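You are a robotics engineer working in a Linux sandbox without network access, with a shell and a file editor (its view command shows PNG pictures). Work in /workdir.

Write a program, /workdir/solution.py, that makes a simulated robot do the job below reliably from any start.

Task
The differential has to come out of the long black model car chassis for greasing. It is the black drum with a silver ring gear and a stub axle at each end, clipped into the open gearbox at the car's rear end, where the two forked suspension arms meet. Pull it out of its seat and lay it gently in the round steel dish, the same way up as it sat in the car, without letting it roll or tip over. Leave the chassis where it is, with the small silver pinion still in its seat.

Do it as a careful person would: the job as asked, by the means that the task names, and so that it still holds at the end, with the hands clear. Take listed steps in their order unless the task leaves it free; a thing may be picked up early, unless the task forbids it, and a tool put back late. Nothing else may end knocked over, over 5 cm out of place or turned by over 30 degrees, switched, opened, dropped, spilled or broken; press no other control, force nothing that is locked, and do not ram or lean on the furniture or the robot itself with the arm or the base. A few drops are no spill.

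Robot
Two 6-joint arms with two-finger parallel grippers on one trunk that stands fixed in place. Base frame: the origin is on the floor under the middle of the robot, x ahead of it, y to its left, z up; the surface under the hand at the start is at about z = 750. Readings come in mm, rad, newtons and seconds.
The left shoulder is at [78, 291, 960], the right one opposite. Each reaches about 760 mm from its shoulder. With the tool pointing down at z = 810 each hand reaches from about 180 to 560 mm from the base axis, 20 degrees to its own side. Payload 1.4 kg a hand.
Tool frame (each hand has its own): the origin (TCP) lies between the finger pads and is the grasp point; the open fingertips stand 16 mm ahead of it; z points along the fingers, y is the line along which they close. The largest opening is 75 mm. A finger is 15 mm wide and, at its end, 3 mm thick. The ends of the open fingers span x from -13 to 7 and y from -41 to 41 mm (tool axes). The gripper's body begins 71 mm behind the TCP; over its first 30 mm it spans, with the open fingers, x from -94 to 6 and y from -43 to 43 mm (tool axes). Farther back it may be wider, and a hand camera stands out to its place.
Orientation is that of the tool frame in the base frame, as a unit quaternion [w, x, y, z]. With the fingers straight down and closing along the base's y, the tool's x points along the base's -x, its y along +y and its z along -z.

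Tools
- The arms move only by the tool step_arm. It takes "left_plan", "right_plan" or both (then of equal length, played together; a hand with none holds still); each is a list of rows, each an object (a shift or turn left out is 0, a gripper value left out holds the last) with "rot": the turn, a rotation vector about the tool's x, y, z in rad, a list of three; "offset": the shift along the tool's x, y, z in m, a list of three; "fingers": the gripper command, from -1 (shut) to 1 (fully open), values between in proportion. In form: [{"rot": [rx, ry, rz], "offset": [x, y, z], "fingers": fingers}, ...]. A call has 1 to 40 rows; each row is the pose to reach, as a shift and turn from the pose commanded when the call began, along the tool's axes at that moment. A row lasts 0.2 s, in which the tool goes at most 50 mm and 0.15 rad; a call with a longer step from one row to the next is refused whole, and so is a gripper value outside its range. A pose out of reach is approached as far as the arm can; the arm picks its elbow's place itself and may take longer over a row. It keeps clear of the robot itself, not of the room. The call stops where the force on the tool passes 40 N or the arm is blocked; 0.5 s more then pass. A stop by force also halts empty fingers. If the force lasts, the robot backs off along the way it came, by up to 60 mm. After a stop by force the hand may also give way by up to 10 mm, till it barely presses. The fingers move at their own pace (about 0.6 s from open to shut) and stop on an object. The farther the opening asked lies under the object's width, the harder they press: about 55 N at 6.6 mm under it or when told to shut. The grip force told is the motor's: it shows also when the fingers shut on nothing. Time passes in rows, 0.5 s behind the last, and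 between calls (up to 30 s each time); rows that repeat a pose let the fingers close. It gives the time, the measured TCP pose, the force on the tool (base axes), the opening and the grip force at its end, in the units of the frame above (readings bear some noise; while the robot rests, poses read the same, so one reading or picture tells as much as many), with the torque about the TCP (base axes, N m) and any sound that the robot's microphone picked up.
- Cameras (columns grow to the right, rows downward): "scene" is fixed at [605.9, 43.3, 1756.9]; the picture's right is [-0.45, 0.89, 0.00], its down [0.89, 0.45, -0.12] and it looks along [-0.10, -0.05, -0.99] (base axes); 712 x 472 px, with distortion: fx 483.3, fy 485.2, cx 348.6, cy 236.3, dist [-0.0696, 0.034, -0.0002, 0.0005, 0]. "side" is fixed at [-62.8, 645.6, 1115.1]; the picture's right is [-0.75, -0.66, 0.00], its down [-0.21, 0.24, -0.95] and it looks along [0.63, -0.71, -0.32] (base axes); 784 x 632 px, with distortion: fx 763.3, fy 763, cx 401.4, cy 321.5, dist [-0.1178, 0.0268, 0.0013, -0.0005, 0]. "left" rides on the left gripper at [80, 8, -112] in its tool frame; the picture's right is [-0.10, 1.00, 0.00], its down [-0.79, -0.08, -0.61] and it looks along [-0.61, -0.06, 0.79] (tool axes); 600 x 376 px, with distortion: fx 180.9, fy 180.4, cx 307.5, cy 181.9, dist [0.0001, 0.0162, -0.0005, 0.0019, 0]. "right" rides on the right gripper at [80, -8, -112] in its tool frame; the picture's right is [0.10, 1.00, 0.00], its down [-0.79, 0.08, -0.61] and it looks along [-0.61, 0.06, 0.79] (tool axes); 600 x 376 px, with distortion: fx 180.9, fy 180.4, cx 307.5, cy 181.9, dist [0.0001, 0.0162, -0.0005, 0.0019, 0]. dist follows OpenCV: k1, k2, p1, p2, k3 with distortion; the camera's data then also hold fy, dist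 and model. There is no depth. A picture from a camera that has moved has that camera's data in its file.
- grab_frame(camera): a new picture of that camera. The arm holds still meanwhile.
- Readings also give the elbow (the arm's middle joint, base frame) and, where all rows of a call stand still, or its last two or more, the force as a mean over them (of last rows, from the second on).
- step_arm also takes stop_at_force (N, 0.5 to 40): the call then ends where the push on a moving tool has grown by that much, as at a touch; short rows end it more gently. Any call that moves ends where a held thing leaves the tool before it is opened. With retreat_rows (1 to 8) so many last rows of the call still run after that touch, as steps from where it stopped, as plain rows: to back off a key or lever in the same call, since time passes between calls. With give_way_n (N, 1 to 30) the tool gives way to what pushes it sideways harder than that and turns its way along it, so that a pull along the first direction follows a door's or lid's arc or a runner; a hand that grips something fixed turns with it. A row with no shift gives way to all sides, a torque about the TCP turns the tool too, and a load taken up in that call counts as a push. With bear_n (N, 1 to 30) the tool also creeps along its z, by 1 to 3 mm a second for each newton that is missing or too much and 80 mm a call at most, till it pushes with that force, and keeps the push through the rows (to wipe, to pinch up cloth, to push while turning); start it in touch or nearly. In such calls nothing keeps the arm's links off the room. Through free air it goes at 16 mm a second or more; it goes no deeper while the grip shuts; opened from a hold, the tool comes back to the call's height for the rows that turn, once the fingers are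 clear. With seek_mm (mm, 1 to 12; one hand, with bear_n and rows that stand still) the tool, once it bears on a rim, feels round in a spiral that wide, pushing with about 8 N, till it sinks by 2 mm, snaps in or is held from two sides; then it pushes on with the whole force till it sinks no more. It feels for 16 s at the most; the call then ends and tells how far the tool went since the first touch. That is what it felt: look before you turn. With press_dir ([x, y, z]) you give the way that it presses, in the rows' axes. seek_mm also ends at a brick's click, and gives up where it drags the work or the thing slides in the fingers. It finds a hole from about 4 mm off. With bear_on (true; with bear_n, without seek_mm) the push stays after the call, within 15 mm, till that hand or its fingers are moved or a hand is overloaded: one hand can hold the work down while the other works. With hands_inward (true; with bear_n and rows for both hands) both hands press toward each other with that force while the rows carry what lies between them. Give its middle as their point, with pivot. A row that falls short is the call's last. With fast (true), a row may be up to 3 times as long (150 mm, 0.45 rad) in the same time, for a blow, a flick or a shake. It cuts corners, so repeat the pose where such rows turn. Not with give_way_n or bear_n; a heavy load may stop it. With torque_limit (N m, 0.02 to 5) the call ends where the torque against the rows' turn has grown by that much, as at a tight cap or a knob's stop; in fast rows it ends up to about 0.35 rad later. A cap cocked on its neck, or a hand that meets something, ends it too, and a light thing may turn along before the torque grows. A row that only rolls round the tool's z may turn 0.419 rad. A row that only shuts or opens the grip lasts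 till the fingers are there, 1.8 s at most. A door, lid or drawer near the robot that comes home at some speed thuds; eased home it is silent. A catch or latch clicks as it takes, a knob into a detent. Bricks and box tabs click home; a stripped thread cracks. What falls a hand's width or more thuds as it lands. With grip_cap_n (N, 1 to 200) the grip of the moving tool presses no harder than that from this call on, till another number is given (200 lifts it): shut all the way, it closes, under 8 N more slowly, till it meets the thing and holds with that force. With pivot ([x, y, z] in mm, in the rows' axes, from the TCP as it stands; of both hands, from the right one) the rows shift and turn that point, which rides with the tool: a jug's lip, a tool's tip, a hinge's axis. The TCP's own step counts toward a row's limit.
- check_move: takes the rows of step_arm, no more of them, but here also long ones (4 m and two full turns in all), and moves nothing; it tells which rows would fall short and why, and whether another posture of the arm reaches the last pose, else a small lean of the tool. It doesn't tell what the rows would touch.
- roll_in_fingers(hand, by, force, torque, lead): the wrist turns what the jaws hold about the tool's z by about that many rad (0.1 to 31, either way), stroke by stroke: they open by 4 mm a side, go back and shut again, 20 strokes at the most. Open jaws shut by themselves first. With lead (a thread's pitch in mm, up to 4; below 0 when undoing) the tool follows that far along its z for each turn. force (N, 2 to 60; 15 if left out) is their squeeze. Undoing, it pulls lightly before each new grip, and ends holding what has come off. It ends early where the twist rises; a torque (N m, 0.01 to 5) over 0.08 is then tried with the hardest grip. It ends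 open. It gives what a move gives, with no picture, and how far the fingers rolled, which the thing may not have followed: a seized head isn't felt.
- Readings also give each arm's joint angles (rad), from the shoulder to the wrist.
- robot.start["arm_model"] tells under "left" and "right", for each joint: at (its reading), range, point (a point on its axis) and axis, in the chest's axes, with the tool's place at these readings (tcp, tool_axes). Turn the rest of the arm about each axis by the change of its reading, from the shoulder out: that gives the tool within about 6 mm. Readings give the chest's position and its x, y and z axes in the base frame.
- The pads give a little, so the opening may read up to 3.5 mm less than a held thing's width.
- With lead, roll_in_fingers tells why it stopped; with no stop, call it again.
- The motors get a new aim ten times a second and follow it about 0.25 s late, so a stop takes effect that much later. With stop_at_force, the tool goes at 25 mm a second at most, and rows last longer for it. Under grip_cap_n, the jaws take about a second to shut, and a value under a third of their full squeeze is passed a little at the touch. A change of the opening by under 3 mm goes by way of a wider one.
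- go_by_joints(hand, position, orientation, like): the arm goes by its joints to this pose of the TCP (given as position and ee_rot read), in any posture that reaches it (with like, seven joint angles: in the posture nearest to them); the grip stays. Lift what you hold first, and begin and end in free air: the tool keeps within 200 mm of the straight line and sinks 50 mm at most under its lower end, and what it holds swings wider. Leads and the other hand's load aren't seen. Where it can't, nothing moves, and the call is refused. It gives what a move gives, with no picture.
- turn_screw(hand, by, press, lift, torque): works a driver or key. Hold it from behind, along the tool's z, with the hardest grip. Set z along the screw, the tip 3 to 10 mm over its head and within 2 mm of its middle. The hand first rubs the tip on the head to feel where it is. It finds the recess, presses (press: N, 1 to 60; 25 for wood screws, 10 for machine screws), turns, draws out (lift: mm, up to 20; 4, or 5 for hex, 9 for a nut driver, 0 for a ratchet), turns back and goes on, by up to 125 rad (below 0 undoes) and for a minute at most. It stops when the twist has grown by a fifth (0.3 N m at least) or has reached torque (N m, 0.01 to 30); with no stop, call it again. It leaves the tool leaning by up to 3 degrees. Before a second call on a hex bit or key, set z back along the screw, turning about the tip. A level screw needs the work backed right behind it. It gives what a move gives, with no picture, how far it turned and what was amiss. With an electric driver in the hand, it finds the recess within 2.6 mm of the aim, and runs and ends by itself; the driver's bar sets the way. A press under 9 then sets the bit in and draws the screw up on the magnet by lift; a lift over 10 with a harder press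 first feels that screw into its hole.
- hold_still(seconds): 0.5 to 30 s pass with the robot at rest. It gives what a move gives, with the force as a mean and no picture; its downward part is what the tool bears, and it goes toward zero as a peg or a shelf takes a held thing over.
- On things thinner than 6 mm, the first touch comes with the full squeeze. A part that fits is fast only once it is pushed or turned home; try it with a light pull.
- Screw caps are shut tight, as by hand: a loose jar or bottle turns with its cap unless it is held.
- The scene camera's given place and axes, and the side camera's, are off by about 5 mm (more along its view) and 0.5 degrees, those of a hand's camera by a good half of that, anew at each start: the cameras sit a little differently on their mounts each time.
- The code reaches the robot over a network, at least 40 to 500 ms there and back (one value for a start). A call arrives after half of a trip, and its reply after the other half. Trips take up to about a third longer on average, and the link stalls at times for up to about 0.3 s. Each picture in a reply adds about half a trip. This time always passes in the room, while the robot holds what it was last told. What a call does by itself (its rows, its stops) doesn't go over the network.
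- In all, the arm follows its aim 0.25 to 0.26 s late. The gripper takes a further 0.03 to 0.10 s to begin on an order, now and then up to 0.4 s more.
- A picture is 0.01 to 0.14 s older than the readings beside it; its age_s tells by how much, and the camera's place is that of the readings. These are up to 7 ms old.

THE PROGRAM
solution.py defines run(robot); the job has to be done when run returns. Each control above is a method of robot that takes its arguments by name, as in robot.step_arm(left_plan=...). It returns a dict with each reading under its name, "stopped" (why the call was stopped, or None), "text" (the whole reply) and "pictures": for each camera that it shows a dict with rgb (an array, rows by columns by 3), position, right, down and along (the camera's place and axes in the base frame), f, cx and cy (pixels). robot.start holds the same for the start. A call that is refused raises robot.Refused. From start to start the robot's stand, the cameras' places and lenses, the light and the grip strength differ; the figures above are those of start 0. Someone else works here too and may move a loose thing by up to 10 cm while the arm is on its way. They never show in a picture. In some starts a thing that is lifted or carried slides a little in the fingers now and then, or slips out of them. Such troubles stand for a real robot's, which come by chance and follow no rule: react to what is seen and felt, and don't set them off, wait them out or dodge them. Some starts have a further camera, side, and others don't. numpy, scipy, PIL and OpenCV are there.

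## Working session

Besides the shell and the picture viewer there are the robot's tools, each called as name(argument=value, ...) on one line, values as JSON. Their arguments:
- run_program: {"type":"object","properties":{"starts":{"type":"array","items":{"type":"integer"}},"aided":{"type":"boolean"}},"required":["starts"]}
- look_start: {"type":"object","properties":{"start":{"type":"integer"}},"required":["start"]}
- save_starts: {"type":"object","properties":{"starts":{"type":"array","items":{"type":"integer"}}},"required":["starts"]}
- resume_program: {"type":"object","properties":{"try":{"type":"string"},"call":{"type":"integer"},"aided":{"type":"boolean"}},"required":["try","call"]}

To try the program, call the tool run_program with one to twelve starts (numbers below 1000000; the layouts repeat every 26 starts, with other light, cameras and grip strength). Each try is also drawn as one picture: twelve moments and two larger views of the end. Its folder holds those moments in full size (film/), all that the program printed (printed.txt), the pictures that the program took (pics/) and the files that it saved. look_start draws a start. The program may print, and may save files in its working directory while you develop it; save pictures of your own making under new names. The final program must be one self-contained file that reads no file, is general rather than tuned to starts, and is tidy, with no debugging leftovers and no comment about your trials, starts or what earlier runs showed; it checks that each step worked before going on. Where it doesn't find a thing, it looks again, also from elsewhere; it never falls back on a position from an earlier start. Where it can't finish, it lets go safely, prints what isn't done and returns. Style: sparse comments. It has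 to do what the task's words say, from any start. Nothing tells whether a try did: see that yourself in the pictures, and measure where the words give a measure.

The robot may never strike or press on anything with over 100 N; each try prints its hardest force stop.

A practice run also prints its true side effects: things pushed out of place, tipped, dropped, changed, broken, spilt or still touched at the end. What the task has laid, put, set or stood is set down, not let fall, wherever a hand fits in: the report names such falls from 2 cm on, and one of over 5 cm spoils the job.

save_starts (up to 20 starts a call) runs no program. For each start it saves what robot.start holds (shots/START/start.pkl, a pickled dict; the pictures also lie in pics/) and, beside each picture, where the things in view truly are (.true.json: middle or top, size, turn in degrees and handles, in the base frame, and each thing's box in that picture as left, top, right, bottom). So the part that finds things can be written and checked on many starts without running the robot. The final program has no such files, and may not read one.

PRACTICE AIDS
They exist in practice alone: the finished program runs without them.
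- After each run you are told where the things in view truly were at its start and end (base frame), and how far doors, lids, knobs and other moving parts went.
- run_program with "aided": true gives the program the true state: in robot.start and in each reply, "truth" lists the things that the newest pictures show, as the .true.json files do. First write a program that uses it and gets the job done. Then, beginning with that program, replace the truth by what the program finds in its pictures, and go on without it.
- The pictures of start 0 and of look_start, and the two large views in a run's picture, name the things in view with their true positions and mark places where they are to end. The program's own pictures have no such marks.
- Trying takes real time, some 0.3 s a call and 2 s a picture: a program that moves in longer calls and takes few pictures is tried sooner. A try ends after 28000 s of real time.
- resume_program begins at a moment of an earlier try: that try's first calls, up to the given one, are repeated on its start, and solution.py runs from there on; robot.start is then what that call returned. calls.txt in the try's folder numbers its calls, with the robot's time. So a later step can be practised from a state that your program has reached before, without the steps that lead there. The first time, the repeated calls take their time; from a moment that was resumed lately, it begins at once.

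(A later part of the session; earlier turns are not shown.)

View /tmp/sheet.png

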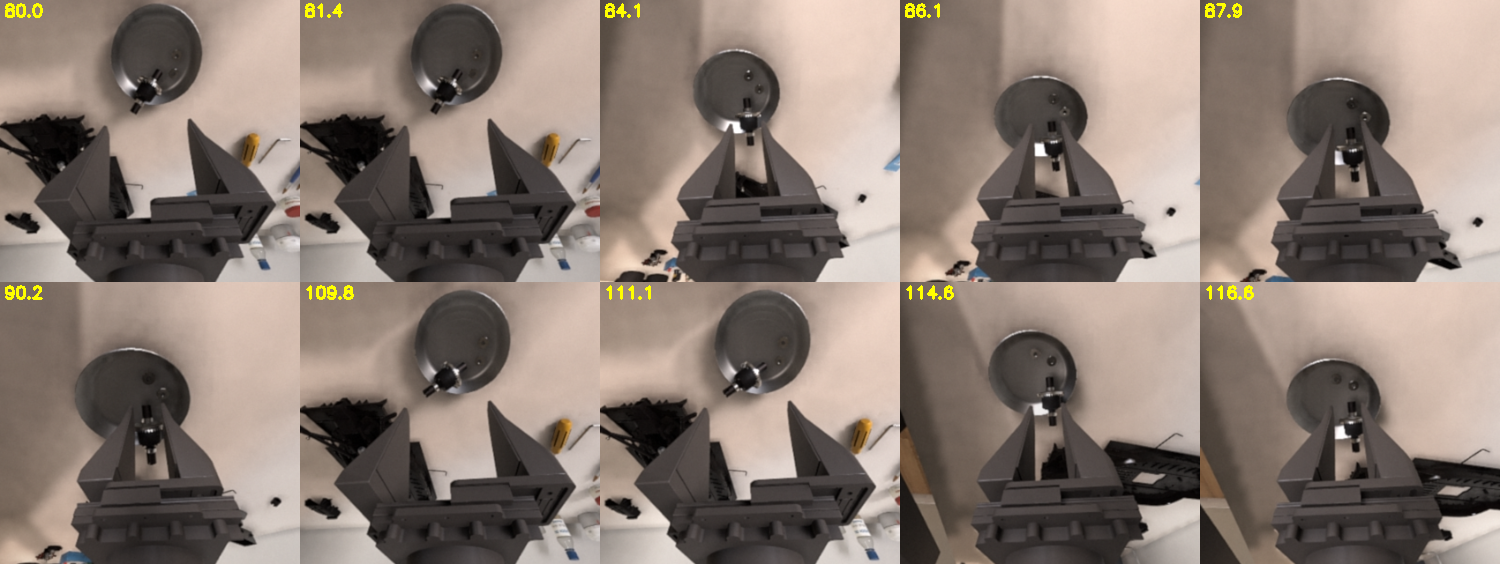

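```bash
cd /workdir/dev; wc -l p*.py; cat p3_job.py
```

```text
    35 p0_e.py
    35 p0_f.py
    35 p0_g.py
    37 p0_head.py
    36 p0_head_h.py
    27 p0_old.py
   357 p1_b.py
   374 p1_c.py
   374 p1_d.py
   392 p1_e.py
   393 p1_f.py
   394 p1_g.py
   241 p1_old.py
   399 p1_vision.py
   399 p1_vision_h.py
   160 p2_arm.py
   154 p2_arm_h.py
   146 p2_b.py
   153 p2_c.py
   159 p2_d.py
   154 p2_e.py
   154 p2_f.py
   154 p2_g.py
   139 p2_old.py
   368 p3_b.py
   445 p3_c.py
   468 p3_d.py
   512 p3_e.py
   522 p3_f.py
   530 p3_g.py
   575 p3_job.py
   566 p3_job_h.py
   145 p3_old.py
    21 probe.py
    76 proto1.py
    33 proto2.py
    53 proto3.py
    18 pulltest.py
  9233 total


PARK = {'left': shift(290, 330, 880) @ turn('z', 70) @ DOWN, 'right': shift(270, -200, 880) @ turn('z', -60) @ DOWN}
# Tool poses in the frame of the differential: the left hand grips the axle's ends, the right one
# presses its shut fingers on the block behind the gearbox.
GRIP = turn('y', -20) @ DOWN @ shift(-1, 0, -9)
HOLD = shift(-35, -2, 5) @ turn('z', 31) @ turn('y', -58) @ turn('z', -88) @ DOWN @ shift(0, 0, -FINGERTIP)
WAIT = shift(-35, -90, 35) @ HOLD
GRIP_GAP = 69
# The pull leans forward, as the soft wrist drifts back; more so when no clip guides the bearings.
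CLIPPED_PULL, LOOSE_PULL = (1, 0, 4), (2.4, 0, 4)
# Where a loose differential can be taken across its axle: place along it, opening, merit.
CROSS_GRIPS = [(6, 47, 3), (24, 26, 2), (-6, 34, 1), (-24, 24, 0)]
DISH_LEANS, TABLE_LEANS = (4, 36), (-20, 36)  # how far the hand may lean back as it puts the differential down
# In the dish it lies on its ring gear and the far stub axle, so it is put down partly tilted and tips the rest.
LAY, TIP = shift(0, 3, 0) @ turn('x', 9), turn('x', 8)
# Lying so, it rolls like a cone: by about this many degrees for each that its axle swings.
ROLL_PER_YAW = -2.7
SLIP_LAG = 28  # how far the hand moves on before a slip stops it


def on_car(place):
    return place[0] > -68 and abs(place[1]) < 55


class Job:
    """Each step gives the next one, or None when the job is done."""

    def __init__(self, robot):
        self.robot = robot
        self.left, self.right = Arm(robot, 'left'), Arm(robot, 'right')
        self.troubles = self.misses = 0  # since the differential was last picked up
        self.chassis = self.dish = self.clearing = self.before = None
        self.touch = None  # the right hand's aim at its first touch, while it presses on the car
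        self.held = None  # the left tool in the differential's frame, while that is carried
        self.loose = None  # the differential's last known frame, once it has been pulled at
        self.perch = np.eye(4)  # its unrolled frame from the seat's, while it is on the car
        self.roll_known, self.roll_odds = True, 1.0 * (ROLLS == 0)
        self.skew = np.eye(4)

    def do(self):
        step = self.get_ready
        for _ in range(150):
            try:
                step = step()
            except (Trouble, self.robot.Refused) as trouble:
                self.troubles += 1
                if self.troubles > 11:
                    raise
                print(f'Trying again, as {trouble}.')
                note('TROUBLE', trouble, truth=1)  # DBG
                step = self.recover
            if step is None:
                return
        raise Trouble('the differential does not come to lie upright')

    def recover(self):
        self.draw_back()
        if self.chassis is None:
            return self.get_ready
        if self.held is None:
            return self.pull_out if self.loose is None else self.find_loose
        self.carry(self.clearing, self.best_lay(TABLE_LEANS))
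        self.find_dish()
        return self.put_down()

    def get_ready(self):
        for arm in (self.left, self.right):
            arm.move(PARK[arm.side], gap=OPEN)
            for offset in ((40, 0, 0), (0, -40, -20), (0, 40, -20)):
                if arm.calibrate():
                    break
                arm.move(shift(*offset) @ PARK[arm.side])
        self.park()
        return self.pull_out

    def park(self):
        for arm in (self.left, self.right):
            if apart(arm.aim, PARK[arm.side]) > 1:
                arm.move(PARK[arm.side])

    def fixed_view(self, camera='scene'):
        return View(self.robot.grab_frame(camera=camera)['pictures'][camera])

    def views(self):
        for camera in ('scene', 'side'):
            if camera in self.robot.start['pictures']:
                yield self.fixed_view(camera)
        back = self.left.aim
        for y in (260, 100):
            self.left.move(shift(330, y, 900) @ turn('y', -5) @ DOWN, 15)
            view = self.left.look()
            self.left.move(back, 15)
            yield view

    def survey(self, search, name):
        for view in self.views():
            found = search(view)
            if found is not None:
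                note('found', name, SCORE, fmt(found))  # DBG
                return found
        raise Trouble(f'no camera finds the {name}')

    def align(self, seat):
        self.skew = pose(seat[:3, :3] @ self.chassis[:3, :3].T, seat[:3, 3] - self.chassis[:3, 3])

    def as_seen(self, frame):
        """A frame from the fixed cameras, roughly as the left hand sees it."""
        return pose(self.skew[:3, :3] @ frame[:3, :3], frame[:3, 3] + self.skew[:3, 3])

    def find_dish(self):
        middle = shift(430, 150, RIM_HEIGHT)
        self.dish = self.survey(lambda view: search_dish(view, middle, 330), 'dish')

    def home_in(self, see, frame, target, stages):
        """Brings the left hand down on a target in stages, each until it is seen to be over it."""
        left, stalled = self.left, 0
        for height, slack in stages:
            for tries in range(7):
                goal, before = frame @ shift(0, 0, height) @ target(), left.pose[2, 3]
                left.steer(goal, 15 if height > 20 else 4)
                lack = left.pose[2, 3] - goal[2, 3]
                stalled = stalled + lack if lack > max(0.6 * (before - goal[2, 3]), 0) else 0
                if stalled > 14:
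                    raise Trouble('something is in the way of the left hand')
                frame = see(frame)
                off = (inv(frame) @ left.pose @ inv(target()))[:3, 3]
                if norm(off[:2] * [0.7, 1]) < slack * (1 + tries / 5) and off[2] - height < 2 + height / 3:
                    break
            else:
                raise Trouble('the left hand does not settle on its place')
        return frame

    def pull_out(self):
        left, right = self.left, self.right
        if self.loose is None:
            self.before = self.fixed_view()
        self.find_dish()
        self.clearing = self.survey(search_clearing, 'room on the table')
        self.chassis = rough = self.survey(search_chassis, 'chassis')
        higher = 12 * (self.troubles % 3)

        right.move(rough @ shift(-10, -20, 90 + higher) @ HOLD, gap=0)
        block = right.find_chassis(rough)
        for height in (55, 25):
            right.steer(block @ shift(0, -5, height) @ HOLD)
            block = right.see_chassis(block)
        right.steer(block @ WAIT, 25)

        left.move(rough @ shift(0, 0, 77 + higher) @ GRIP, gap=GRIP_GAP)
        seat = left.find_chassis(rough)
        self.align(seat)
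        stages = ((47, 6), (26, 2.5), (17, 1.5), (8, 2), (0, 1.8))
        seat = self.home_in(self.see_perched, seat @ self.perch, lambda: GRIP, stages) @ inv(self.perch)
        left.clasp(ALONG_AXLE)
        seat = left.see_chassis(seat)
        note('GRIP', left.gap, fmt(inv(seat @ self.perch) @ left.pose @ inv(GRIP)), truth=1)  # DBG
        grip = inv(seat) @ left.pose

        if self.chassis_moved(10, 4):
            raise Trouble('the chassis has been moved')
        self.hold_chassis(block)
        pull = CLIPPED_PULL if self.loose is None else LOOSE_PULL
        self.loose = seat @ self.perch @ turn('y', 0 if self.loose is None else roll_of(self.loose))
        held = inv(self.loose) @ seat @ grip
        seat = self.unclip(seat, grip, pull)
        self.held = held
        self.clear_right()
        left.steer(seat @ shift(0, 0, 35 - self.perch[2, 3]) @ grip, 6)
        self.align(left.see_chassis(seat))
        return self.put_down()

    def see_perched(self, guess):
        """The differential's frame on the black car, by way of the chassis's edges."""
        return self.left.see_chassis(guess @ inv(self.perch)) @ self.perch

    def chassis_moved(self, distance, angle):
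        was, now = self.chassis, search_chassis(self.fixed_view())
        note('again', SCORE['car'], fmt(inv(was) @ now) if now is not None else None)  # DBG
        if now is None:
            return False
        return apart(was, now) > distance or abs(yaw_of(inv(was) @ now)) > angle

    def hold_chassis(self, block):
        """Presses the chassis down with the right hand."""
        right = self.right
        for place in ((-15, -20, 16), (0, 0, 8)):
            right.steer(block @ shift(*place) @ HOLD)
            block = right.see_chassis(block)
        right.steer(block @ shift(0, 0, -5) @ HOLD, 3)
        self.touch = right.aim
        right.play([self.touch @ right.flex([0, 0, -force]) for force in (1, 2, 3, 4, 5, 6, 6)])
        off = (inv(block) @ right.pose @ inv(HOLD))[:3, 3]
        note('PRESS', off.round(1))  # DBG
        if norm(off[:2]) > 12 or off[2] < -18:
            raise Trouble('the right hand has missed the block')

    def clear_right(self):
        """Takes the right hand off the car sideways, between the left hand and the robot's body."""
        start, self.touch = shift(0, 0, 10) @ self.right.aim if self.touch is None else self.touch, None
        via = [(start, 5), (shift(0, -20, 14) @ start, 7), (shift(0, -90, 40) @ start, 30)]
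        self.right.move(shift(-30, -120, 45) @ start, via=via)

    def unclip(self, seat, grip, pull):
        left = self.left
        gripped, low = left.aim, left.pose[2, 3]
        try:
            for _ in range(12):
                left.move(shift(*seat[:3, :3] @ pull) @ left.aim, 2)
                note('pull', round(left.pose[2, 3] - low, 1))  # DBG
                if left.pose[2, 3] > low + 5:
                    break
            else:
                raise Trouble('the differential does not come out')
            left.steer(seat @ shift(0, 0, 20) @ grip, 4)
            seat = left.see_chassis(seat)
            if not left.holds() or (inv(seat) @ left.pose @ inv(grip))[2, 3] < 8:
                raise Trouble('the differential has not come out')
        except Trouble:
            if left.holds():
                left.move(gripped, 2)
            raise
        return seat

    def see_dish(self, guess):
        """The dish's frame; also follows the differential, should it slide in the fingers."""
        left = self.left
        if not left.holds():
            raise Trouble('the differential has slipped out')
        view = left.look()
        carried = self.carried()
        seen, score = fit_differential([view], carried, (2, 1, 2, 1, 1))
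        if score > 0.3:
            slide, ray = seen[:3, 3] - carried[:3, 3], unit(carried[:3, 3] - view.T[:3, 3])
            self.held = inv(shift(*(slide - ray * (slide @ ray))) @ carried) @ left.pose
        view.hide(apply(inv(left.mount) @ inv(self.held), list(product((-8, 8), (-31, 31), (-8, 8)))))
        return left.see_dish(view, guess)

    def best_lay(self, leans):
        """The pose nearest to upright in which the hand can put the differential down."""
        for rise, roll in product((0, -10, 10, -20, 20, -35, 35), sorted(range(-180, 180, 3), key=abs)):
            lay = LAY @ turn('x', rise) @ turn('y', roll)
            x, y, z = np.degrees(np.arcsin(np.clip((lay @ self.held)[2, :3], -1, 1)))
            if leans[0] < -x < leans[1] and abs(y) < 12 and z < 0:
                return lay
        raise Trouble('the differential sits askew in the fingers')

    def put_down(self):
        """The step that fits the present grip: into the dish only if it ends upright there."""
        sure = self.roll_known and self.left.widths == ALONG_AXLE
        return self.lay_down if sure and abs(roll_of(self.best_lay(DISH_LEANS))) < 7 else self.set_aside

    def carried(self):
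        return self.left.pose @ inv(self.held)

    def carry(self, place, lay):
        """Carries the differential low over a place; gives that place's frame, turned so that the arm reaches."""
        left, height = self.left, self.as_seen(self.dish)[2, 3] + 31
        for yaw in (0, -30, 30, 180, 150, 210, -60, 60, 120, 240, -90, 90):
            frame = self.as_seen(place) @ turn('z', yaw)
            target = frame @ lay @ self.held
            if abs(yaw_of(target)) < 105 and left.reaches(shift(0, 0, 42) @ target, shift(-12, 0, -20) @ target):
                break
        else:
            raise Trouble('the place to put the differential is out of reach')
        note('yaw', yaw, roll_of(lay))  # DBG
        self.leave_car()
        if place is self.clearing and apart(frame, self.carried()) < 40:
            height = frame[2, 3] + 16
        self.lift(height)
        left.steer(shift(0, 0, height - frame[2, 3]) @ target, 9)
        return frame

    def leave_car(self):
        """Takes the differential the shortest way off the car, which is backward."""
        left, seat = self.left, self.as_seen(self.chassis)
        for back, height in ((82, 35), (95, 19)):
            x, y, _ = (inv(seat) @ self.carried())[:3, 3]
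            if x > 5 - back and y < 110:
                self.lift(seat[2, 3] + height)
                left.steer(shift(*apply(seat, (-back, y, height)) - self.carried()[:3, 3]) @ left.pose, 9)

    def lift(self, height):
        for _ in range(2):
            lack = height - self.carried()[2, 3]
            if lack > 3:
                self.left.rise(lack, 6)

    def let_go(self):
        """Opens the fingers and draws them away, on the side that the differential does not tip to."""
        left, laid = self.left, self.carried()
        self.loose, self.held, self.perch = unrolled(laid) @ TIP @ turn('y', roll_of(laid)), None, None
        left.grip(min(left.gap + 16, OPEN))
        left.move(shift(*(-3 * self.loose[:3, 1] + (0, 0, 14))) @ left.aim, 3)
        left.rise(40)

    def see_laid(self, view):
        seen, score = fit_differential([view], self.loose, (8, 8, 5, 25, 2))
        if score < 0.3:
            raise Trouble('the differential is not where it was laid')
        self.came_to_rest(seen)

    def lay_down(self):
        left, lay = self.left, self.best_lay(DISH_LEANS)
        expected = self.carry(self.dish, lay)
        dish = self.see_dish(expected)
        moved = (dish - expected)[:2, 3]
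        note('moved', norm(moved))  # DBG
        if norm(moved) > 35:
            self.dish = shift(*moved, 0) @ self.dish
            return self.lay_down
        dish = self.home_in(self.see_dish, dish, lambda: lay @ self.held, ((28, 6), (14, 3), (6, 3)))
        left.touch_down((dish @ lay @ self.held)[2, 3])
        dish = self.see_dish(dish)
        laid = inv(dish) @ self.carried()
        note('laid', fmt(laid), truth=1)  # DBG
        if norm(laid[:2, 3]) > 16 or laid[2, 3] > 8:
            raise Trouble("the differential has not come down on the dish's floor")
        self.let_go()

        view = left.look()
        dish = left.see_dish(view, dish)
        self.see_laid(view)
        inside = (inv(dish) @ self.loose)[:3, 3]
        if norm(inside[:2]) > 25 or inside[2] > 8 or abs(roll_of(self.loose)) > 27:
            raise Trouble('the differential has rolled away')
        left.rise(30)
        self.park()
        return self.check_chassis

    def came_to_rest(self, frame, fallen=False):
        """Reckons how far the differential has rolled since it left the fingers."""
        swing = wrap(yaw_of(frame) - yaw_of(self.loose))
        rolled = ROLL_PER_YAW * swing
        if fallen:  # a fall also swings it without rolling, so the path of its gear counts too
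            chord = (apply(frame, GEAR) - apply(self.loose, GEAR)) @ turn('z', yaw_of(frame) - swing / 2)[:3, 0]
            rolled = 0.4 * rolled + 0.65 * np.degrees(chord / np.sinc(swing / 360) / GEAR_RADIUS)
        if apart(frame, self.loose) > 12:
            self.misses = 0
        self.loose, self.perch = frame @ turn('y', roll_of(self.loose) + rolled), None
        note('rest', fmt(frame), 'rolled', rolled, roll_of(self.loose), truth=1)  # DBG

    def follow(self, frame, view=None, slack=4):
        """The differential's frame off the car, near a guess."""
        seen, score = fit_differential([view or self.left.look()], frame, (slack, slack, slack, 4, 0.7))
        if score < 0.05:
            raise Trouble('the left camera has lost the differential')
        self.loose = seen @ turn('y', roll_of(self.loose))
        return seen

    def look_over(self, place, yaw):
        """A view of a place from above with the left hand so turned, or None if that is out of reach."""
        for lean in (0, 15, 30, 45):
            above = shift(*place) @ turn('z', yaw) @ shift(lean, 0, 75 + 10 * (self.troubles % 2))
            if self.left.reaches(above @ turn('y', -lean) @ DOWN):
                self.left.move(above @ turn('y', -lean) @ DOWN, gap=OPEN)
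                return self.left.look()
        return None

    def find_loose(self):
        """Looks for the differential where the scene has changed since the start."""
        self.robot.hold_still(seconds=2)
        last = np.r_[self.loose[:2, 3] - self.skew[:2, 3], LYING_HEIGHT + 5]
        places = search_changes(self.before, self.fixed_view(), shift(*last))
        note('changes', np.round(places).tolist(), SCORE['heat'], truth=1)  # DBG
        self.find_dish()
        self.roll_known, self.roll_odds = False, gaussian_filter1d(self.roll_odds, 45, mode='wrap')
        seat = self.as_seen(self.chassis)
        found, score = seat, 0.15
        for yaw, place in product((0, 65, -50, -95), places + [last]):
            guess = self.as_seen(shift(*place) @ shift(0, 0, 20 * on_car(apply(inv(self.chassis), place))))
            view = self.look_over(guess[:3, 3], yaw) if score < 0.4 else None
            if view is not None:
                match = fit_differential([view], guess, (16, 16, 12, 180, 25))
                found, score = max((found, score), match, key=lambda f: f[1])
        if on_car((inv(seat) @ found)[:3, 3]):
            return self.inspect_car(found)
        self.came_to_rest(found, fallen=True)
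        handy = apart(found, self.as_seen(self.clearing)) < 35 and abs(wrap(yaw_of(found), 180)) < 35
        return self.read_roll if handy and self.troubles < 2 else self.fetch

    def inspect_car(self, guess):
        """Finds how the differential lies on the car, from views that the chassis's edges tie together."""
        seat, views = self.as_seen(self.chassis), []
        for yaw in (45, 0, -30, -60):
            view = self.look_over(guess[:3, 3], yaw)
            seen = view and fit_chassis(view, seat)
            if seen is not None:
                view.T = inv(seen) @ view.T
                views.append(view)
        note('views', views=[(v.lens, v.T, v.hidden) for v in views], guess=inv(seat) @ guess)  # DBG
        if not views:
            raise Trouble('the left camera does not find the chassis')
        perch, score = fit_differential(views, inv(seat) @ guess, (12, 12, 8, 180, 20))
        note('PERCH', len(views), score, perch[:3, 3].round(1), yaw_of(perch), rise_of(perch), truth=2)  # DBG
        seated = norm(perch[:3, 3]) < 14 and perch[1, 1] > np.cos(np.radians(25))
        if score < (-0.1 if seated else 0.08):
            raise Trouble('the differential is not to be found')
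        run_in = perch[0, 3] - (inv(seat) @ self.loose)[0, 3]  # it rolls as it runs down into its seat
        rolled = np.clip(8 * run_in, -60, 60) * (seated and abs(run_in) > 4)
        self.perch, self.loose = perch, seat @ perch @ turn('y', roll_of(self.loose) + rolled)
        if not seated:
            return self.fetch
        self.draw_back()
        return self.pull_out

    def pick_up(self, grips, gap, widths, to_ground=False):
        """Takes the loose differential with the first of these grips that the arm reaches."""
        left, frame = self.left, unrolled(self.loose)
        for spare, grip in product((25, 10), grips):
            target = frame @ grip
            above, below = shift(0, 0, 60) @ target, shift(-10, 0, -12) @ target
            if abs(yaw_of(target)) < 105 and left.reaches(above, below, spare=spare):
                break
        else:
            raise Trouble('the differential lies out of reach')
        note('plan grip', fmt(target @ DOWN))  # DBG
        left.move(shift(0, 0, 65) @ target, gap=gap)
        if self.perch is None:
            see, frame = self.follow, self.follow(frame, slack=14)
        else:
            see, frame = self.see_perched, left.find_chassis(frame @ inv(self.perch)) @ self.perch
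        frame = self.home_in(see, frame, lambda: grip, ((40, 6), (22, 3), (10, 2.5)))
        goal = shift(0, 0, -1) @ frame @ grip
        for _ in range(2):
            left.steer(goal, 3)
            if left.pose[2, 3] > goal[2, 3] + 7.5:
                raise Trouble('something is in the way of the left hand')
            if left.force[2] > 6:
                left.rise(2)
                break
        if to_ground:
            left.touch_down(goal[2, 3])
        note('PICK', fmt(inv(frame) @ left.pose @ inv(grip)), truth=1)  # DBG
        left.clasp(widths)
        note('clasped', left.gap, truth=1)  # DBG
        self.held = turn('y', -roll_of(self.loose)) @ grip
        self.troubles = self.misses = 0

    def cross_grips(self, y):
        """Grips across the axle at this place: the most upright first, and last those that need it seen end on."""
        place = shift(0, y, 0) @ turn('x', -rise_of(self.loose))
        sides = sorted((90, -90), key=lambda side: abs(wrap(yaw_of(self.loose) + side)))
        grips = [place @ turn('z', side) @ turn('y', -lean) @ DOWN @ shift(3, 0, -10)
                 for lean in (0, 14, -14, 25, -25) for side in sides]
        if self.perch is None:
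            grips.sort(key=lambda grip: max(abs(unit((grip @ self.left.mount)[:3, 3])[1]), 0.87))
        return grips

    def end_grips(self):
        """Grips on the axle's ends, first those that leave the wrist room to turn the differential upright."""
        flip = 180 * (abs(wrap(yaw_of(self.loose))) > 90)
        best = 20 - roll_of(self.loose) * (-1 if flip else 1)
        leans = sorted(range(-16, 33, 6), key=lambda lean: abs(lean - best))
        return [turn('z', flip) @ turn('y', -lean) @ DOWN @ shift(0, 0, -10) for lean in leans]

    def fetch(self):
        """Takes the differential where the fingers have the most room, and never with the dish's wall between them."""
        frame, off_car = unrolled(self.loose), self.perch is None
        car, dish = apply(self.as_seen(self.chassis), CAR_POINTS), self.as_seen(self.dish)
        if off_car and apart(dish, frame) < 120:
            with suppress(Trouble):
                dish = self.left.see_dish(self.left.look(), dish)
        rim = apply(dish, RIM[:, :3])
        holds = [(merit, self.cross_grips(y), gap, ACROSS_AXLE, off_car and y < -20) for y, gap, merit in CROSS_GRIPS]
        holds += [(0, self.end_grips(), OPEN - 2, ALONG_AXLE)] * off_car

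        def room(hold):
            merit, grips, gap = hold[:3]
            fingers, swept = [apply(frame @ grips[0], list(product((-9, -3, 3), ys * (gap / 2 + 3), (-8, 0, 8, 16))))
                              for ys in (np.array([-1, 1]), np.linspace(-1, 1, 21))]
            to_rim = cdist(swept, rim).min()
            return min(cdist(fingers, car).min(), to_rim, 14) + merit if to_rim > 4 else to_rim - 5

        note('fetch', self.misses, [round(room(h)) for h in holds], (inv(dish) @ frame)[:3, 3].round())  # DBG
        holds = [hold for hold in holds if room(hold) > 0] or holds
        self.misses += 1
        self.pick_up(*sorted(holds, key=room, reverse=True)[(self.misses - 1) % len(holds)][1:])
        if off_car and apart(dish, frame) > RIM_RADIUS:
            self.slide_free(frame, np.vstack([car, rim]))
        return self.put_down()

    def slide_free(self, frame, obstacles):
        """Slides the differential over the table, out from under a rim or an arm that lifting it would hook."""
        axle = apply(frame, [(0, y, 0) for y in range(-30, 31, 5)])[:, :2]

        def room(slide):
            return np.mean([min(cdist(axle + share * slide, obstacles[:, :2]).min(), 20) for share in (0.3, 0.6, 1)])

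        slide = max(circle_points(22, 0)[:, :2], key=room)
        note('slide', slide.round(), room(0 * slide), room(slide), truth=1)  # DBG
        if room(0 * slide) < min(14, room(slide) - 3):
            self.left.move(shift(*slide, 3) @ self.left.aim, 3)
            note('slid', truth=1)  # DBG

    def put_on_table(self):
        left, lay = self.left, self.best_lay(TABLE_LEANS)
        target = self.carry(self.clearing, lay) @ lay @ self.held
        for _ in range(2):
            left.steer(shift(0, 0, 14) @ target, 6)
        left.touch_down(target[2, 3])
        note('aside', fmt(inv(target) @ left.pose), truth=1)  # DBG
        self.let_go()

    def set_aside(self):
        """Puts the differential on the bare table, as far toward upright as the wrist turns."""
        self.put_on_table()
        return self.read_roll

    def read_roll(self):
        """Finds which way up the differential lies, from the angle at which the table shows through its slot."""
        left, sights = self.left, []
        above = shift(*self.loose[:3, 3]) @ turn('z', wrap(yaw_of(self.loose), 180)) @ shift(0, 0, 44)
        left.move(above @ DOWN, gap=OPEN)
        self.see_laid(left.look())
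        for lean in (-15, -5, 6, 16, 25, 34):
            left.move(above @ shift(6 - lean, 0, 0) @ turn('y', -lean) @ DOWN, 20)
            view = left.look()
            self.follow(self.loose, view, 6)
            sights.append(slot_light(view, self.loose))
        seen = any(light > 0.35 for _, light in sights)
        if seen or not self.roll_known:
            odds = weigh_rolls(self.roll_odds, sights)
            error = ROLLS[odds.argmax()]
            self.loose, self.roll_known, self.roll_odds = self.loose @ turn('y', error), seen, np.roll(odds, -error)
        note('ROLL', roll_of(self.loose), seen, truth=1)  # DBG
        note('sights', [(round(a), round(100 * np.nan_to_num(l, nan=-1))) for a, l in sights])  # DBG
        return self.regrip

    def regrip(self):
        self.pick_up(self.end_grips(), OPEN - 2, ALONG_AXLE)
        return self.put_down()

    def draw_back(self):
        """Brings the hands clear after trouble."""
        left, right = self.left, self.right
        if apart(right.aim, PARK['right']) > 50:
            if self.chassis is not None and right.aim[1, 3] > self.chassis[1, 3] - 70:
                self.clear_right()
            right.move(PARK['right'])
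        if self.held is not None:
            if left.holds():
                return self.lift(self.as_seen(self.dish)[2, 3] + 31)
            self.loose, self.held = left.pose_before(SLIP_LAG) @ inv(self.held), None
        left.grip(max(left.gap, min(left.widths[1] + 6, GRIP_GAP)))
        left.rise(np.clip(SEAT_HEIGHT + 65 + self.skew[2, 3] - left.pose[2, 3], 0, 70), 8)
        self.park()

    def check_chassis(self):
        view = self.fixed_view()
        seat = search_chassis(view)
        note('end', seat is not None and (apart(seat, self.chassis), gleams(view, seat, PINION)), truth=1)  # DBG
        if seat is None or apart(seat, self.chassis) > 30:
            print('Not done: the chassis is not seen where it was.')
        elif not gleams(view, seat, PINION):
            print('Not done: the pinion is not seen in its seat.')
        else:
            print('The differential lies in the dish.')

    def give_up(self):
        """Puts down what is held and brings the hands clear."""
        with suppress(Trouble, self.robot.Refused):
            self.draw_back()
            if self.held is not None:
                self.put_on_table()
                self.park()


def run(robot):
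    job = Job(robot)
    try:
        job.do()
    except (Trouble, robot.Refused) as trouble:
        print(f'Not done: the differential is not laid in the dish, as {trouble}.')
        job.give_up()
```

```bash
cd /workdir/dev; cat p0_head.py; cat p2_arm.py; cat dbg.py
```

```text
"""Takes the differential out of the model car and lays it in the steel dish (lengths in mm)."""
from contextlib import suppress
from itertools import product

import cv2
import numpy as np
from numpy.linalg import inv, norm
from scipy.ndimage import gaussian_filter1d, map_coordinates
from scipy.spatial.distance import cdist
from scipy.spatial.transform import Rotation

SCORE = {}  # DBG
TABLE = 750
SEAT_HEIGHT = TABLE + 32
RIM_HEIGHT = TABLE + 20
RIM_RADIUS, FLOOR_RADIUS, DISH_DEPTH = 51, 41.5, 17
FOOT_RADIUS, FOOT_DEPTH = 45, 18.5
LYING_HEIGHT = TABLE + 14
ALONG_AXLE, ACROSS_AXLE = (58.7, 63.7), (4, 36)  # the openings of a good grip
GEAR, GEAR_RADIUS = (0, 7, 0), 16.5
SLOT_ANGLE = -55  # of the slot in the stub beside the gear, round the axle from straight up
PINION = (24, 0)  # where it gleams in the gearbox
OPEN, FINGERTIP = 75, 16
JOINT_STIFFNESS = 1000 * np.array([80, 80, 80, 80, 10, 10, 10])  # N mm / rad

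# The differential's parts as they look: from and to along the axle (the gear at +y), radius, shade.
DARK, GROUND, SILVER = 0, 1, 2
PARTS = [(-29.7, -18.4, 3.9, DARK), (-18.4, -13.1, 5, SILVER), (-13.1, -8, 4.4, DARK), (-8, 6, 10.4, DARK),
         (6, 8.5, 16.5, SILVER), (8.5, 11.4, 15.7, SILVER), (11.4, 18, 5, SILVER), (18, 29.7, 3.9, DARK)]

# The car's shape, from the middle of the seated differential: x to the nose, y left, z up.
SILHOUETTE = [(-61, 57), (36, 57), (36, 90), (266, 90), (294, 66), (303, 28), (438, 17), (438, -18),
              (303, -33), (294, -68), (266, -93), (36, -93), (36, -60), (-61, -60)]
WINDOW = [(152, 17), (212, 17), (212, -23), (152, -23)]
# The tops of the suspension arms, the block and the gearbox: start, end, 0.
RIDGES = [(60, 10, -2, -35, 60, -1, 0), (60, -12, -2, -41, -69, 1, 0), (-62, -9, 0, 30, -17, 4, 0),
          (-62, 9, 0, 30, 17, 4, 0), (-45, 0, 5, 30, 0, 5, 0)]


DOWN = turn('y', 180)


class Trouble(Exception):
    """A step didn't work."""


class Arm:
    """One arm. Poses are in the frame of its own readings, which is a little off the room's."""

    def __init__(self, robot, side):
        self.robot, self.side = robot, side
        self.model = robot.start['arm_model'][side]
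        self.take(robot.start)
        self.aim, self.earlier, self.widths = self.pose, self.pose, (0, 0)
        self.told_mount = self.mount = inv(self.pose) @ View(robot.start['pictures'][side]).T

    def take(self, reading):
        w, x, y, z = reading[self.side + '_ee_rot']
        self.pose = pose(Rotation.from_quat([x, y, z, w]).as_matrix(), reading[self.side + '_position'])
        self.gap, self.force = reading[self.side + '_finger_gap'], reading[self.side + '_ft_force']
        self.joints = np.array(reading[self.side + '_joint angles'])

    def plan(self, poses, gap=None):
        rows = []
        for T in poses:
            x = untwist(inv(self.aim) @ T)
            rows.append({'rot': x[:3].tolist(), 'offset': (x[3:] / 1000).tolist()})
            if gap is not None:
                rows[-1]['fingers'] = float(min(2 * gap / OPEN - 1, 1))
        return {self.side + '_plan': rows}

    def reaches(self, *poses, spare=25):
        """Whether the arm takes these poses with length and turn to spare; its readings fail near full stretch."""
        farther = [shift(*spare * unit(T[:2, 3] - self.model['point'][0][:2]), 0) @ T @ turn('z', angle)
                   for T, angle in zip(poses, (6, -6))]
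        return 'short' not in self.robot.check_move(**self.plan(list(poses) + farther))['text']

    def play(self, poses, gap=None):
        reply = self.robot.step_arm(**self.plan(poses, gap))
        self.earlier = self.pose
        self.take(reply)
        self.aim = self.pose if reply['stopped'] or 'out of reach' in reply['text'] else poses[-1]
        if reply['stopped']:
            raise Trouble(f"the {self.side} arm {reply['stopped'].split(';')[0]}")

    def pose_before(self, distance):
        """The pose so far back along the last move."""
        way = untwist(inv(self.pose) @ self.earlier)
        return self.pose @ twist(way * distance / max(norm(way[3:]), distance))

    def move(self, target, step=30, gap=None, via=()):
        poses = [self.aim]
        for goal, pace in [*via, (target, step)]:
            start, x = poses[-1], untwist(inv(poses[-1]) @ goal)
            count = int(max(norm(x[3:]) / pace, norm(x[:3]) / 0.12)) + 1
            poses += [start @ twist(x * (i + 1) / count) for i in range(count)]
        poses = poses[1:] + [target]
        for first in range(0, len(poses), 40):
            self.play(poses[first:first + 40], gap)

    def steer(self, target, step=15):
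        """Moves the aim by what the measured pose lacks, which makes up for the soft joints."""
        self.move(pose(target[:3, :3] @ self.pose[:3, :3].T @ self.aim[:3, :3],
                       self.aim[:3, 3] + target[:3, 3] - self.pose[:3, 3]), step)

    def rise(self, height, step=15):
        self.move(shift(0, 0, height) @ self.aim, step)

    def grip(self, gap):
        self.play([self.aim] * 5, gap)

    def clasp(self, widths):
        """Shuts the fingers on something whose width lies in this range."""
        self.widths = widths
        self.grip(0)
        if not self.holds():
            raise Trouble('the fingers have missed their hold')

    def holds(self):
        return self.widths[0] < self.gap < self.widths[1]

    def touch_down(self, floor):
        """Lowers the hand until it stops following, as expected at this height, and eases off."""
        stalled, resting = 0, self.aim
        while stalled < (2 if self.pose[2, 3] < floor + 2.5 else 6):
            before = self.pose[2, 3]
            if before < floor - 25:
                raise Trouble('the hand feels no ground')
            self.rise(-2, 1)
            stalled = stalled + 1 if before - self.pose[2, 3] < 0.6 else 0
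            resting = resting if stalled else self.aim
            note('lower', self.pose[2, 3] - floor, stalled)  # DBG
        self.move(resting, 2)

    def forward(self, joints):
        T, m = np.eye(4), self.model
        for axis, point, angle in zip(m['axis'], m['point'], joints - m['at']):
            rot = Rotation.from_rotvec(np.multiply(axis, angle)).as_matrix()
            T = T @ pose(rot, point - rot @ point)
        return T @ pose(np.transpose(m['tool_axes']), m['tcp'])

    def flex(self, force):
        """The change of aim that makes the resting fingertips exert this force and no other."""
        here, tip = self.forward(self.joints), (0, 0, FINGERTIP)
        levers = [(apply(self.forward(self.joints + e), tip) - apply(here, tip)) / 1e-4 for e in np.eye(7) * 1e-4]
        return inv(here) @ self.forward(self.joints + np.dot(levers, force) / JOINT_STIFFNESS)

    def look(self):
        view = View(self.robot.grab_frame(camera=self.side)['pictures'][self.side])
        self.pose = view.T @ inv(self.told_mount)
        view.T = self.pose @ self.mount
        for corners in self.fingers() + [list(product((-94, 6), (-55, 55), (-62, -100)))]:
            view.hide(apply(inv(self.mount), corners))
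        return view

    def fingers(self):
        outlines = [np.add(c, [0, sign * self.gap / 2, 0]) for c, sign in zip(FINGER_EDGES, (-1, 1))]
        return outlines if self.side == 'left' else [c[::-1] * [1, -1, 1] for c in outlines]

    def calibrate(self):
        """Finds how the camera sits on the hand, from the open fingers against the table."""
        model = np.vstack([edge_points(np.c_[c[:-1], c[1:], np.zeros(len(c) - 1)], 3) for c in self.fingers()])
        view = self.look()
        view.hidden[:] = False
        T = inv(self.told_mount)
        for distance in (5, 0):
            T, agree = best_fit(view, around(T, distance), model, finger_edges, (8, 5, 3, 2), [0.005] * 3 + [2.5] * 3)
        note('cal', self.side, agree.mean(), fmt(inv(self.told_mount) @ inv(T)))  # DBG
        if agree.mean() < 0.7:
            return False
        self.mount = inv(T)
        return True

    def find_chassis(self, guess):
        seat = fit_chassis(self.look(), guess)
        if seat is None:
            raise Trouble(f'the {self.side} camera does not find the chassis')
        return seat

    def see_chassis(self, guess):
        """The seat's frame within a few millimetres of where it was last seen."""
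        view = self.look()
        near = inv(view.T) @ guess
        T, agree = best_fit(view, around(near, 4), CAR, dark_edges, (5, 4, 3, 2), [0.012] * 3 + [4] * 3)
        note('car', self.side, 'near', agree.sum(), fmt(inv(view.T @ T) @ self.pose)[3:], fmt(inv(near) @ T), T=T, mount=self.mount)  # DBG
        if agree.sum() < (130 if self.side == 'left' else 80) or apart(T, near) > 10:
            raise Trouble(f'the {self.side} camera has lost the chassis')
        return view.T @ T

    def see_dish(self, view, guess):
        """The rim's frame, turned like the guess, wherever the dish stands in view."""
        guesses = [guess, search_dish(view, guess, 160, range(-24, 25, 6))]
        found, score = max((fit_dish(view, g) for g in guesses if g is not None), key=lambda f: f[1])
        note('dish', SCORE['dish'], score, fmt(inv(found) @ self.pose)[3:], fmt(inv(guess) @ found), T=inv(view.T) @ found, mount=self.mount)  # DBG
        if score < 0.35:
            raise Trouble(f'the {self.side} camera has lost the dish')
        return pose(guess[:3, :3], found[:3, 3])


import pickle, builtins, sys
LOG = []
_out = open('notes.txt', 'w')
DROPS = globals().get('DROPS', [])
def fmt(T): return np.round(untwist(T) * ([57.3] * 3 + [1] * 3), 1).tolist()
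def true_diff(truth):
    g = [t for t in truth if t['name'] == 'crown gear']
    if not g: return None
    g = g[0]; y = -unit(np.array(g['axis'])); z = np.subtract(g['handles'][0], g['pivot']); z = unit(z - y * (z @ y))
    return pose(np.c_[np.cross(y, z), y, z], g['pivot'])
def note(*a, truth=0, **k):
    r = [e for e in LOG if e['kind'] in ('step_arm', 'hold_still')]
    t = [e for e in LOG if 'truth' in e.get('reply', {})]
    D = true_diff(t[-1]['reply']['truth']) if truth and t else None
    if truth == 2 and D is not None:
        c = [q for e in t for q in e['reply']['truth'] if q['name'] == 'pinion in its bearings'][-1]['centre']
        D = shift(26 - c[0], -1 - c[1], -782) @ D; k['true'] = D
    extra = '' if D is None else 'TRUE %s yaw %d rise %d roll %d' % (D[:3, 3].round().astype(int), yaw_of(D), np.degrees(np.arcsin(D[2, 1])), roll_of(D))
    a = tuple(str(x) if isinstance(x, Exception) else x for x in a)
    print(r[-1]['reply']['clock'] if r else 0, *[round(float(x), 2) if isinstance(x, (float, np.floating)) else x for x in a], extra, file=_out, flush=True)
    LOG.append(dict(kind='note', a=a, **k))
class Spy:
    def __init__(s, r): s.r = r; s.start = r.start; s.Refused = r.Refused; s.gap = 75; s.drops = [DROPS[int(r.start['left_position'][0] * 10 + r.start['right_position'][0] * 10) % len(DROPS)]] if DROPS else []; LOG.append(dict(kind='start', reply=r.start))
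    def __getattr__(s, n):
        def f(**k):
            drop = False
            if n == 'step_arm' and s.drops and 'left_plan' in k and abs(s.gap - 61) < 2:
                rows = k['left_plan']; w, x, y, z = s.q
                way = norm(Rotation.from_quat([x, y, z, w]).apply(rows[-1]['offset'])[:2]) * 1000
                if way > 18:
                    if s.drops[0] > way: s.drops[0] -= way
                    else:
                        drop = True; i = int(s.drops.pop(0) / way * (len(rows) - 1)); note('DROP at', i, 'of', len(rows))
                        k['left_plan'] = rows[:i] + [dict(x, fingers=0.85) for x in rows[i:i + 2]]
            r = getattr(s.r, n)(**k); LOG.append(dict(kind=n, args=k, reply=r))
            if n == 'step_arm':
                if drop: r['stopped'] = 'forced drop'
                s.gap = r['left_finger_gap']; s.q = r['left_ee_rot']
                odd = [l for l in r['text'].split('\n') if 'heard' in l or 'short' in l or 'reach' in l]
                if odd or r['stopped']: note('!!', odd, r['stopped'])
            return r
        return f
_run = run
def run(robot):
    if RESUME:
        robot.start['pictures'] = {c: robot.grab_frame(camera=c)['pictures'][c] for c in ('left', 'right', 'scene')}
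        robot.start.setdefault('arm_model', pickle.load(open('/workdir/runs/049_start215/log.pkl', 'rb'))[0]['reply']['arm_model'])
    try: _run(Spy(robot))
    finally:
        for e in LOG:
            if e['kind'] == 'step_arm': e['reply'] = dict(e['reply'], pictures={})
        pickle.dump(LOG, open('log.pkl', 'wb'))
_fit = fit_differential
def fit_differential(views, guess, spread):
    T, score = _fit(views, guess, spread)
    note('diff', score, fmt(inv(unrolled(guess)) @ T), 'rise %d' % np.degrees(np.arcsin(T[2, 1])), T=inv(views[0].T) @ T, mount=None)
    return T, score
CYCLES = globals().get('CYCLES', 0)
_carry = Job.carry
def carry(self, place, lay):
    global CYCLES
    left = self.left
    if CYCLES and left.widths == ALONG_AXLE:
        CYCLES -= 1; self.troubles = 0
        rg = np.random.default_rng(int(left.pose[0, 3] * 100))
        seat = self.as_seen(self.chassis); d = rg.choice([0, 0, 4, 8, 12, 16, 22, 30, 40])
        self.lift(seat[2, 3] + 38)
        for _ in range(2): left.steer(seat @ shift(-d, rg.normal() * 1.5, 35 if d else 26) @ unrolled(np.eye(4)) @ GRIP, 9)
        left.grip(left.gap + 7); left.grip(left.gap)
        note('DROP', d)
        raise Trouble('forced')
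    return _carry(self, place, lay)
Job.carry = carry

MOVED = globals().get('MOVED', 0)
_survey = Job.survey
def survey(self, search, name):
    global MOVED
    found = _survey(self, search, name)
    k = int(self.robot.start['left_position'][0] * 10)
    if MOVED and name == ('dish', 'chassis')[k % 2]:
        MOVED = 0; a = k // 2 * 2.4
        print('fake', name, round(100 * np.cos(a)), round(100 * np.sin(a)))
        return shift(100 * np.cos(a), 100 * np.sin(a), 0) @ found
    return found
Job.survey = survey

RESUME = globals().get('RESUME', None)
if RESUME:
    import json
    def _pic(p):
        d = json.load(open(p + '.json')); d['rgb'] = cv2.imread(p + '.png')[..., ::-1].copy(); return d
    _pull = Job.pull_out
    def pull_out(self):
        global RESUME
        if not RESUME: return _pull(self)
        run, x, y, yaw, roll = RESUME; RESUME = None
        import glob
        self.before = View(_pic(sorted(glob.glob('/workdir/runs/%s/pics/*_scene.png' % run))[1][:-4]))
        self.clearing = search_clearing(self.before)
        self.find_dish()
        self.chassis = rough = self.survey(search_chassis, 'chassis')
        self.left.move(rough @ shift(0, 0, 77) @ GRIP, gap=GRIP_GAP)
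        self.align(self.left.find_chassis(rough))
        self.park()
        self.loose, self.perch = shift(x, y, 764) @ turn('z', yaw) @ turn('y', roll), None
        return self.find_loose
    Job.pull_out = pull_out
```

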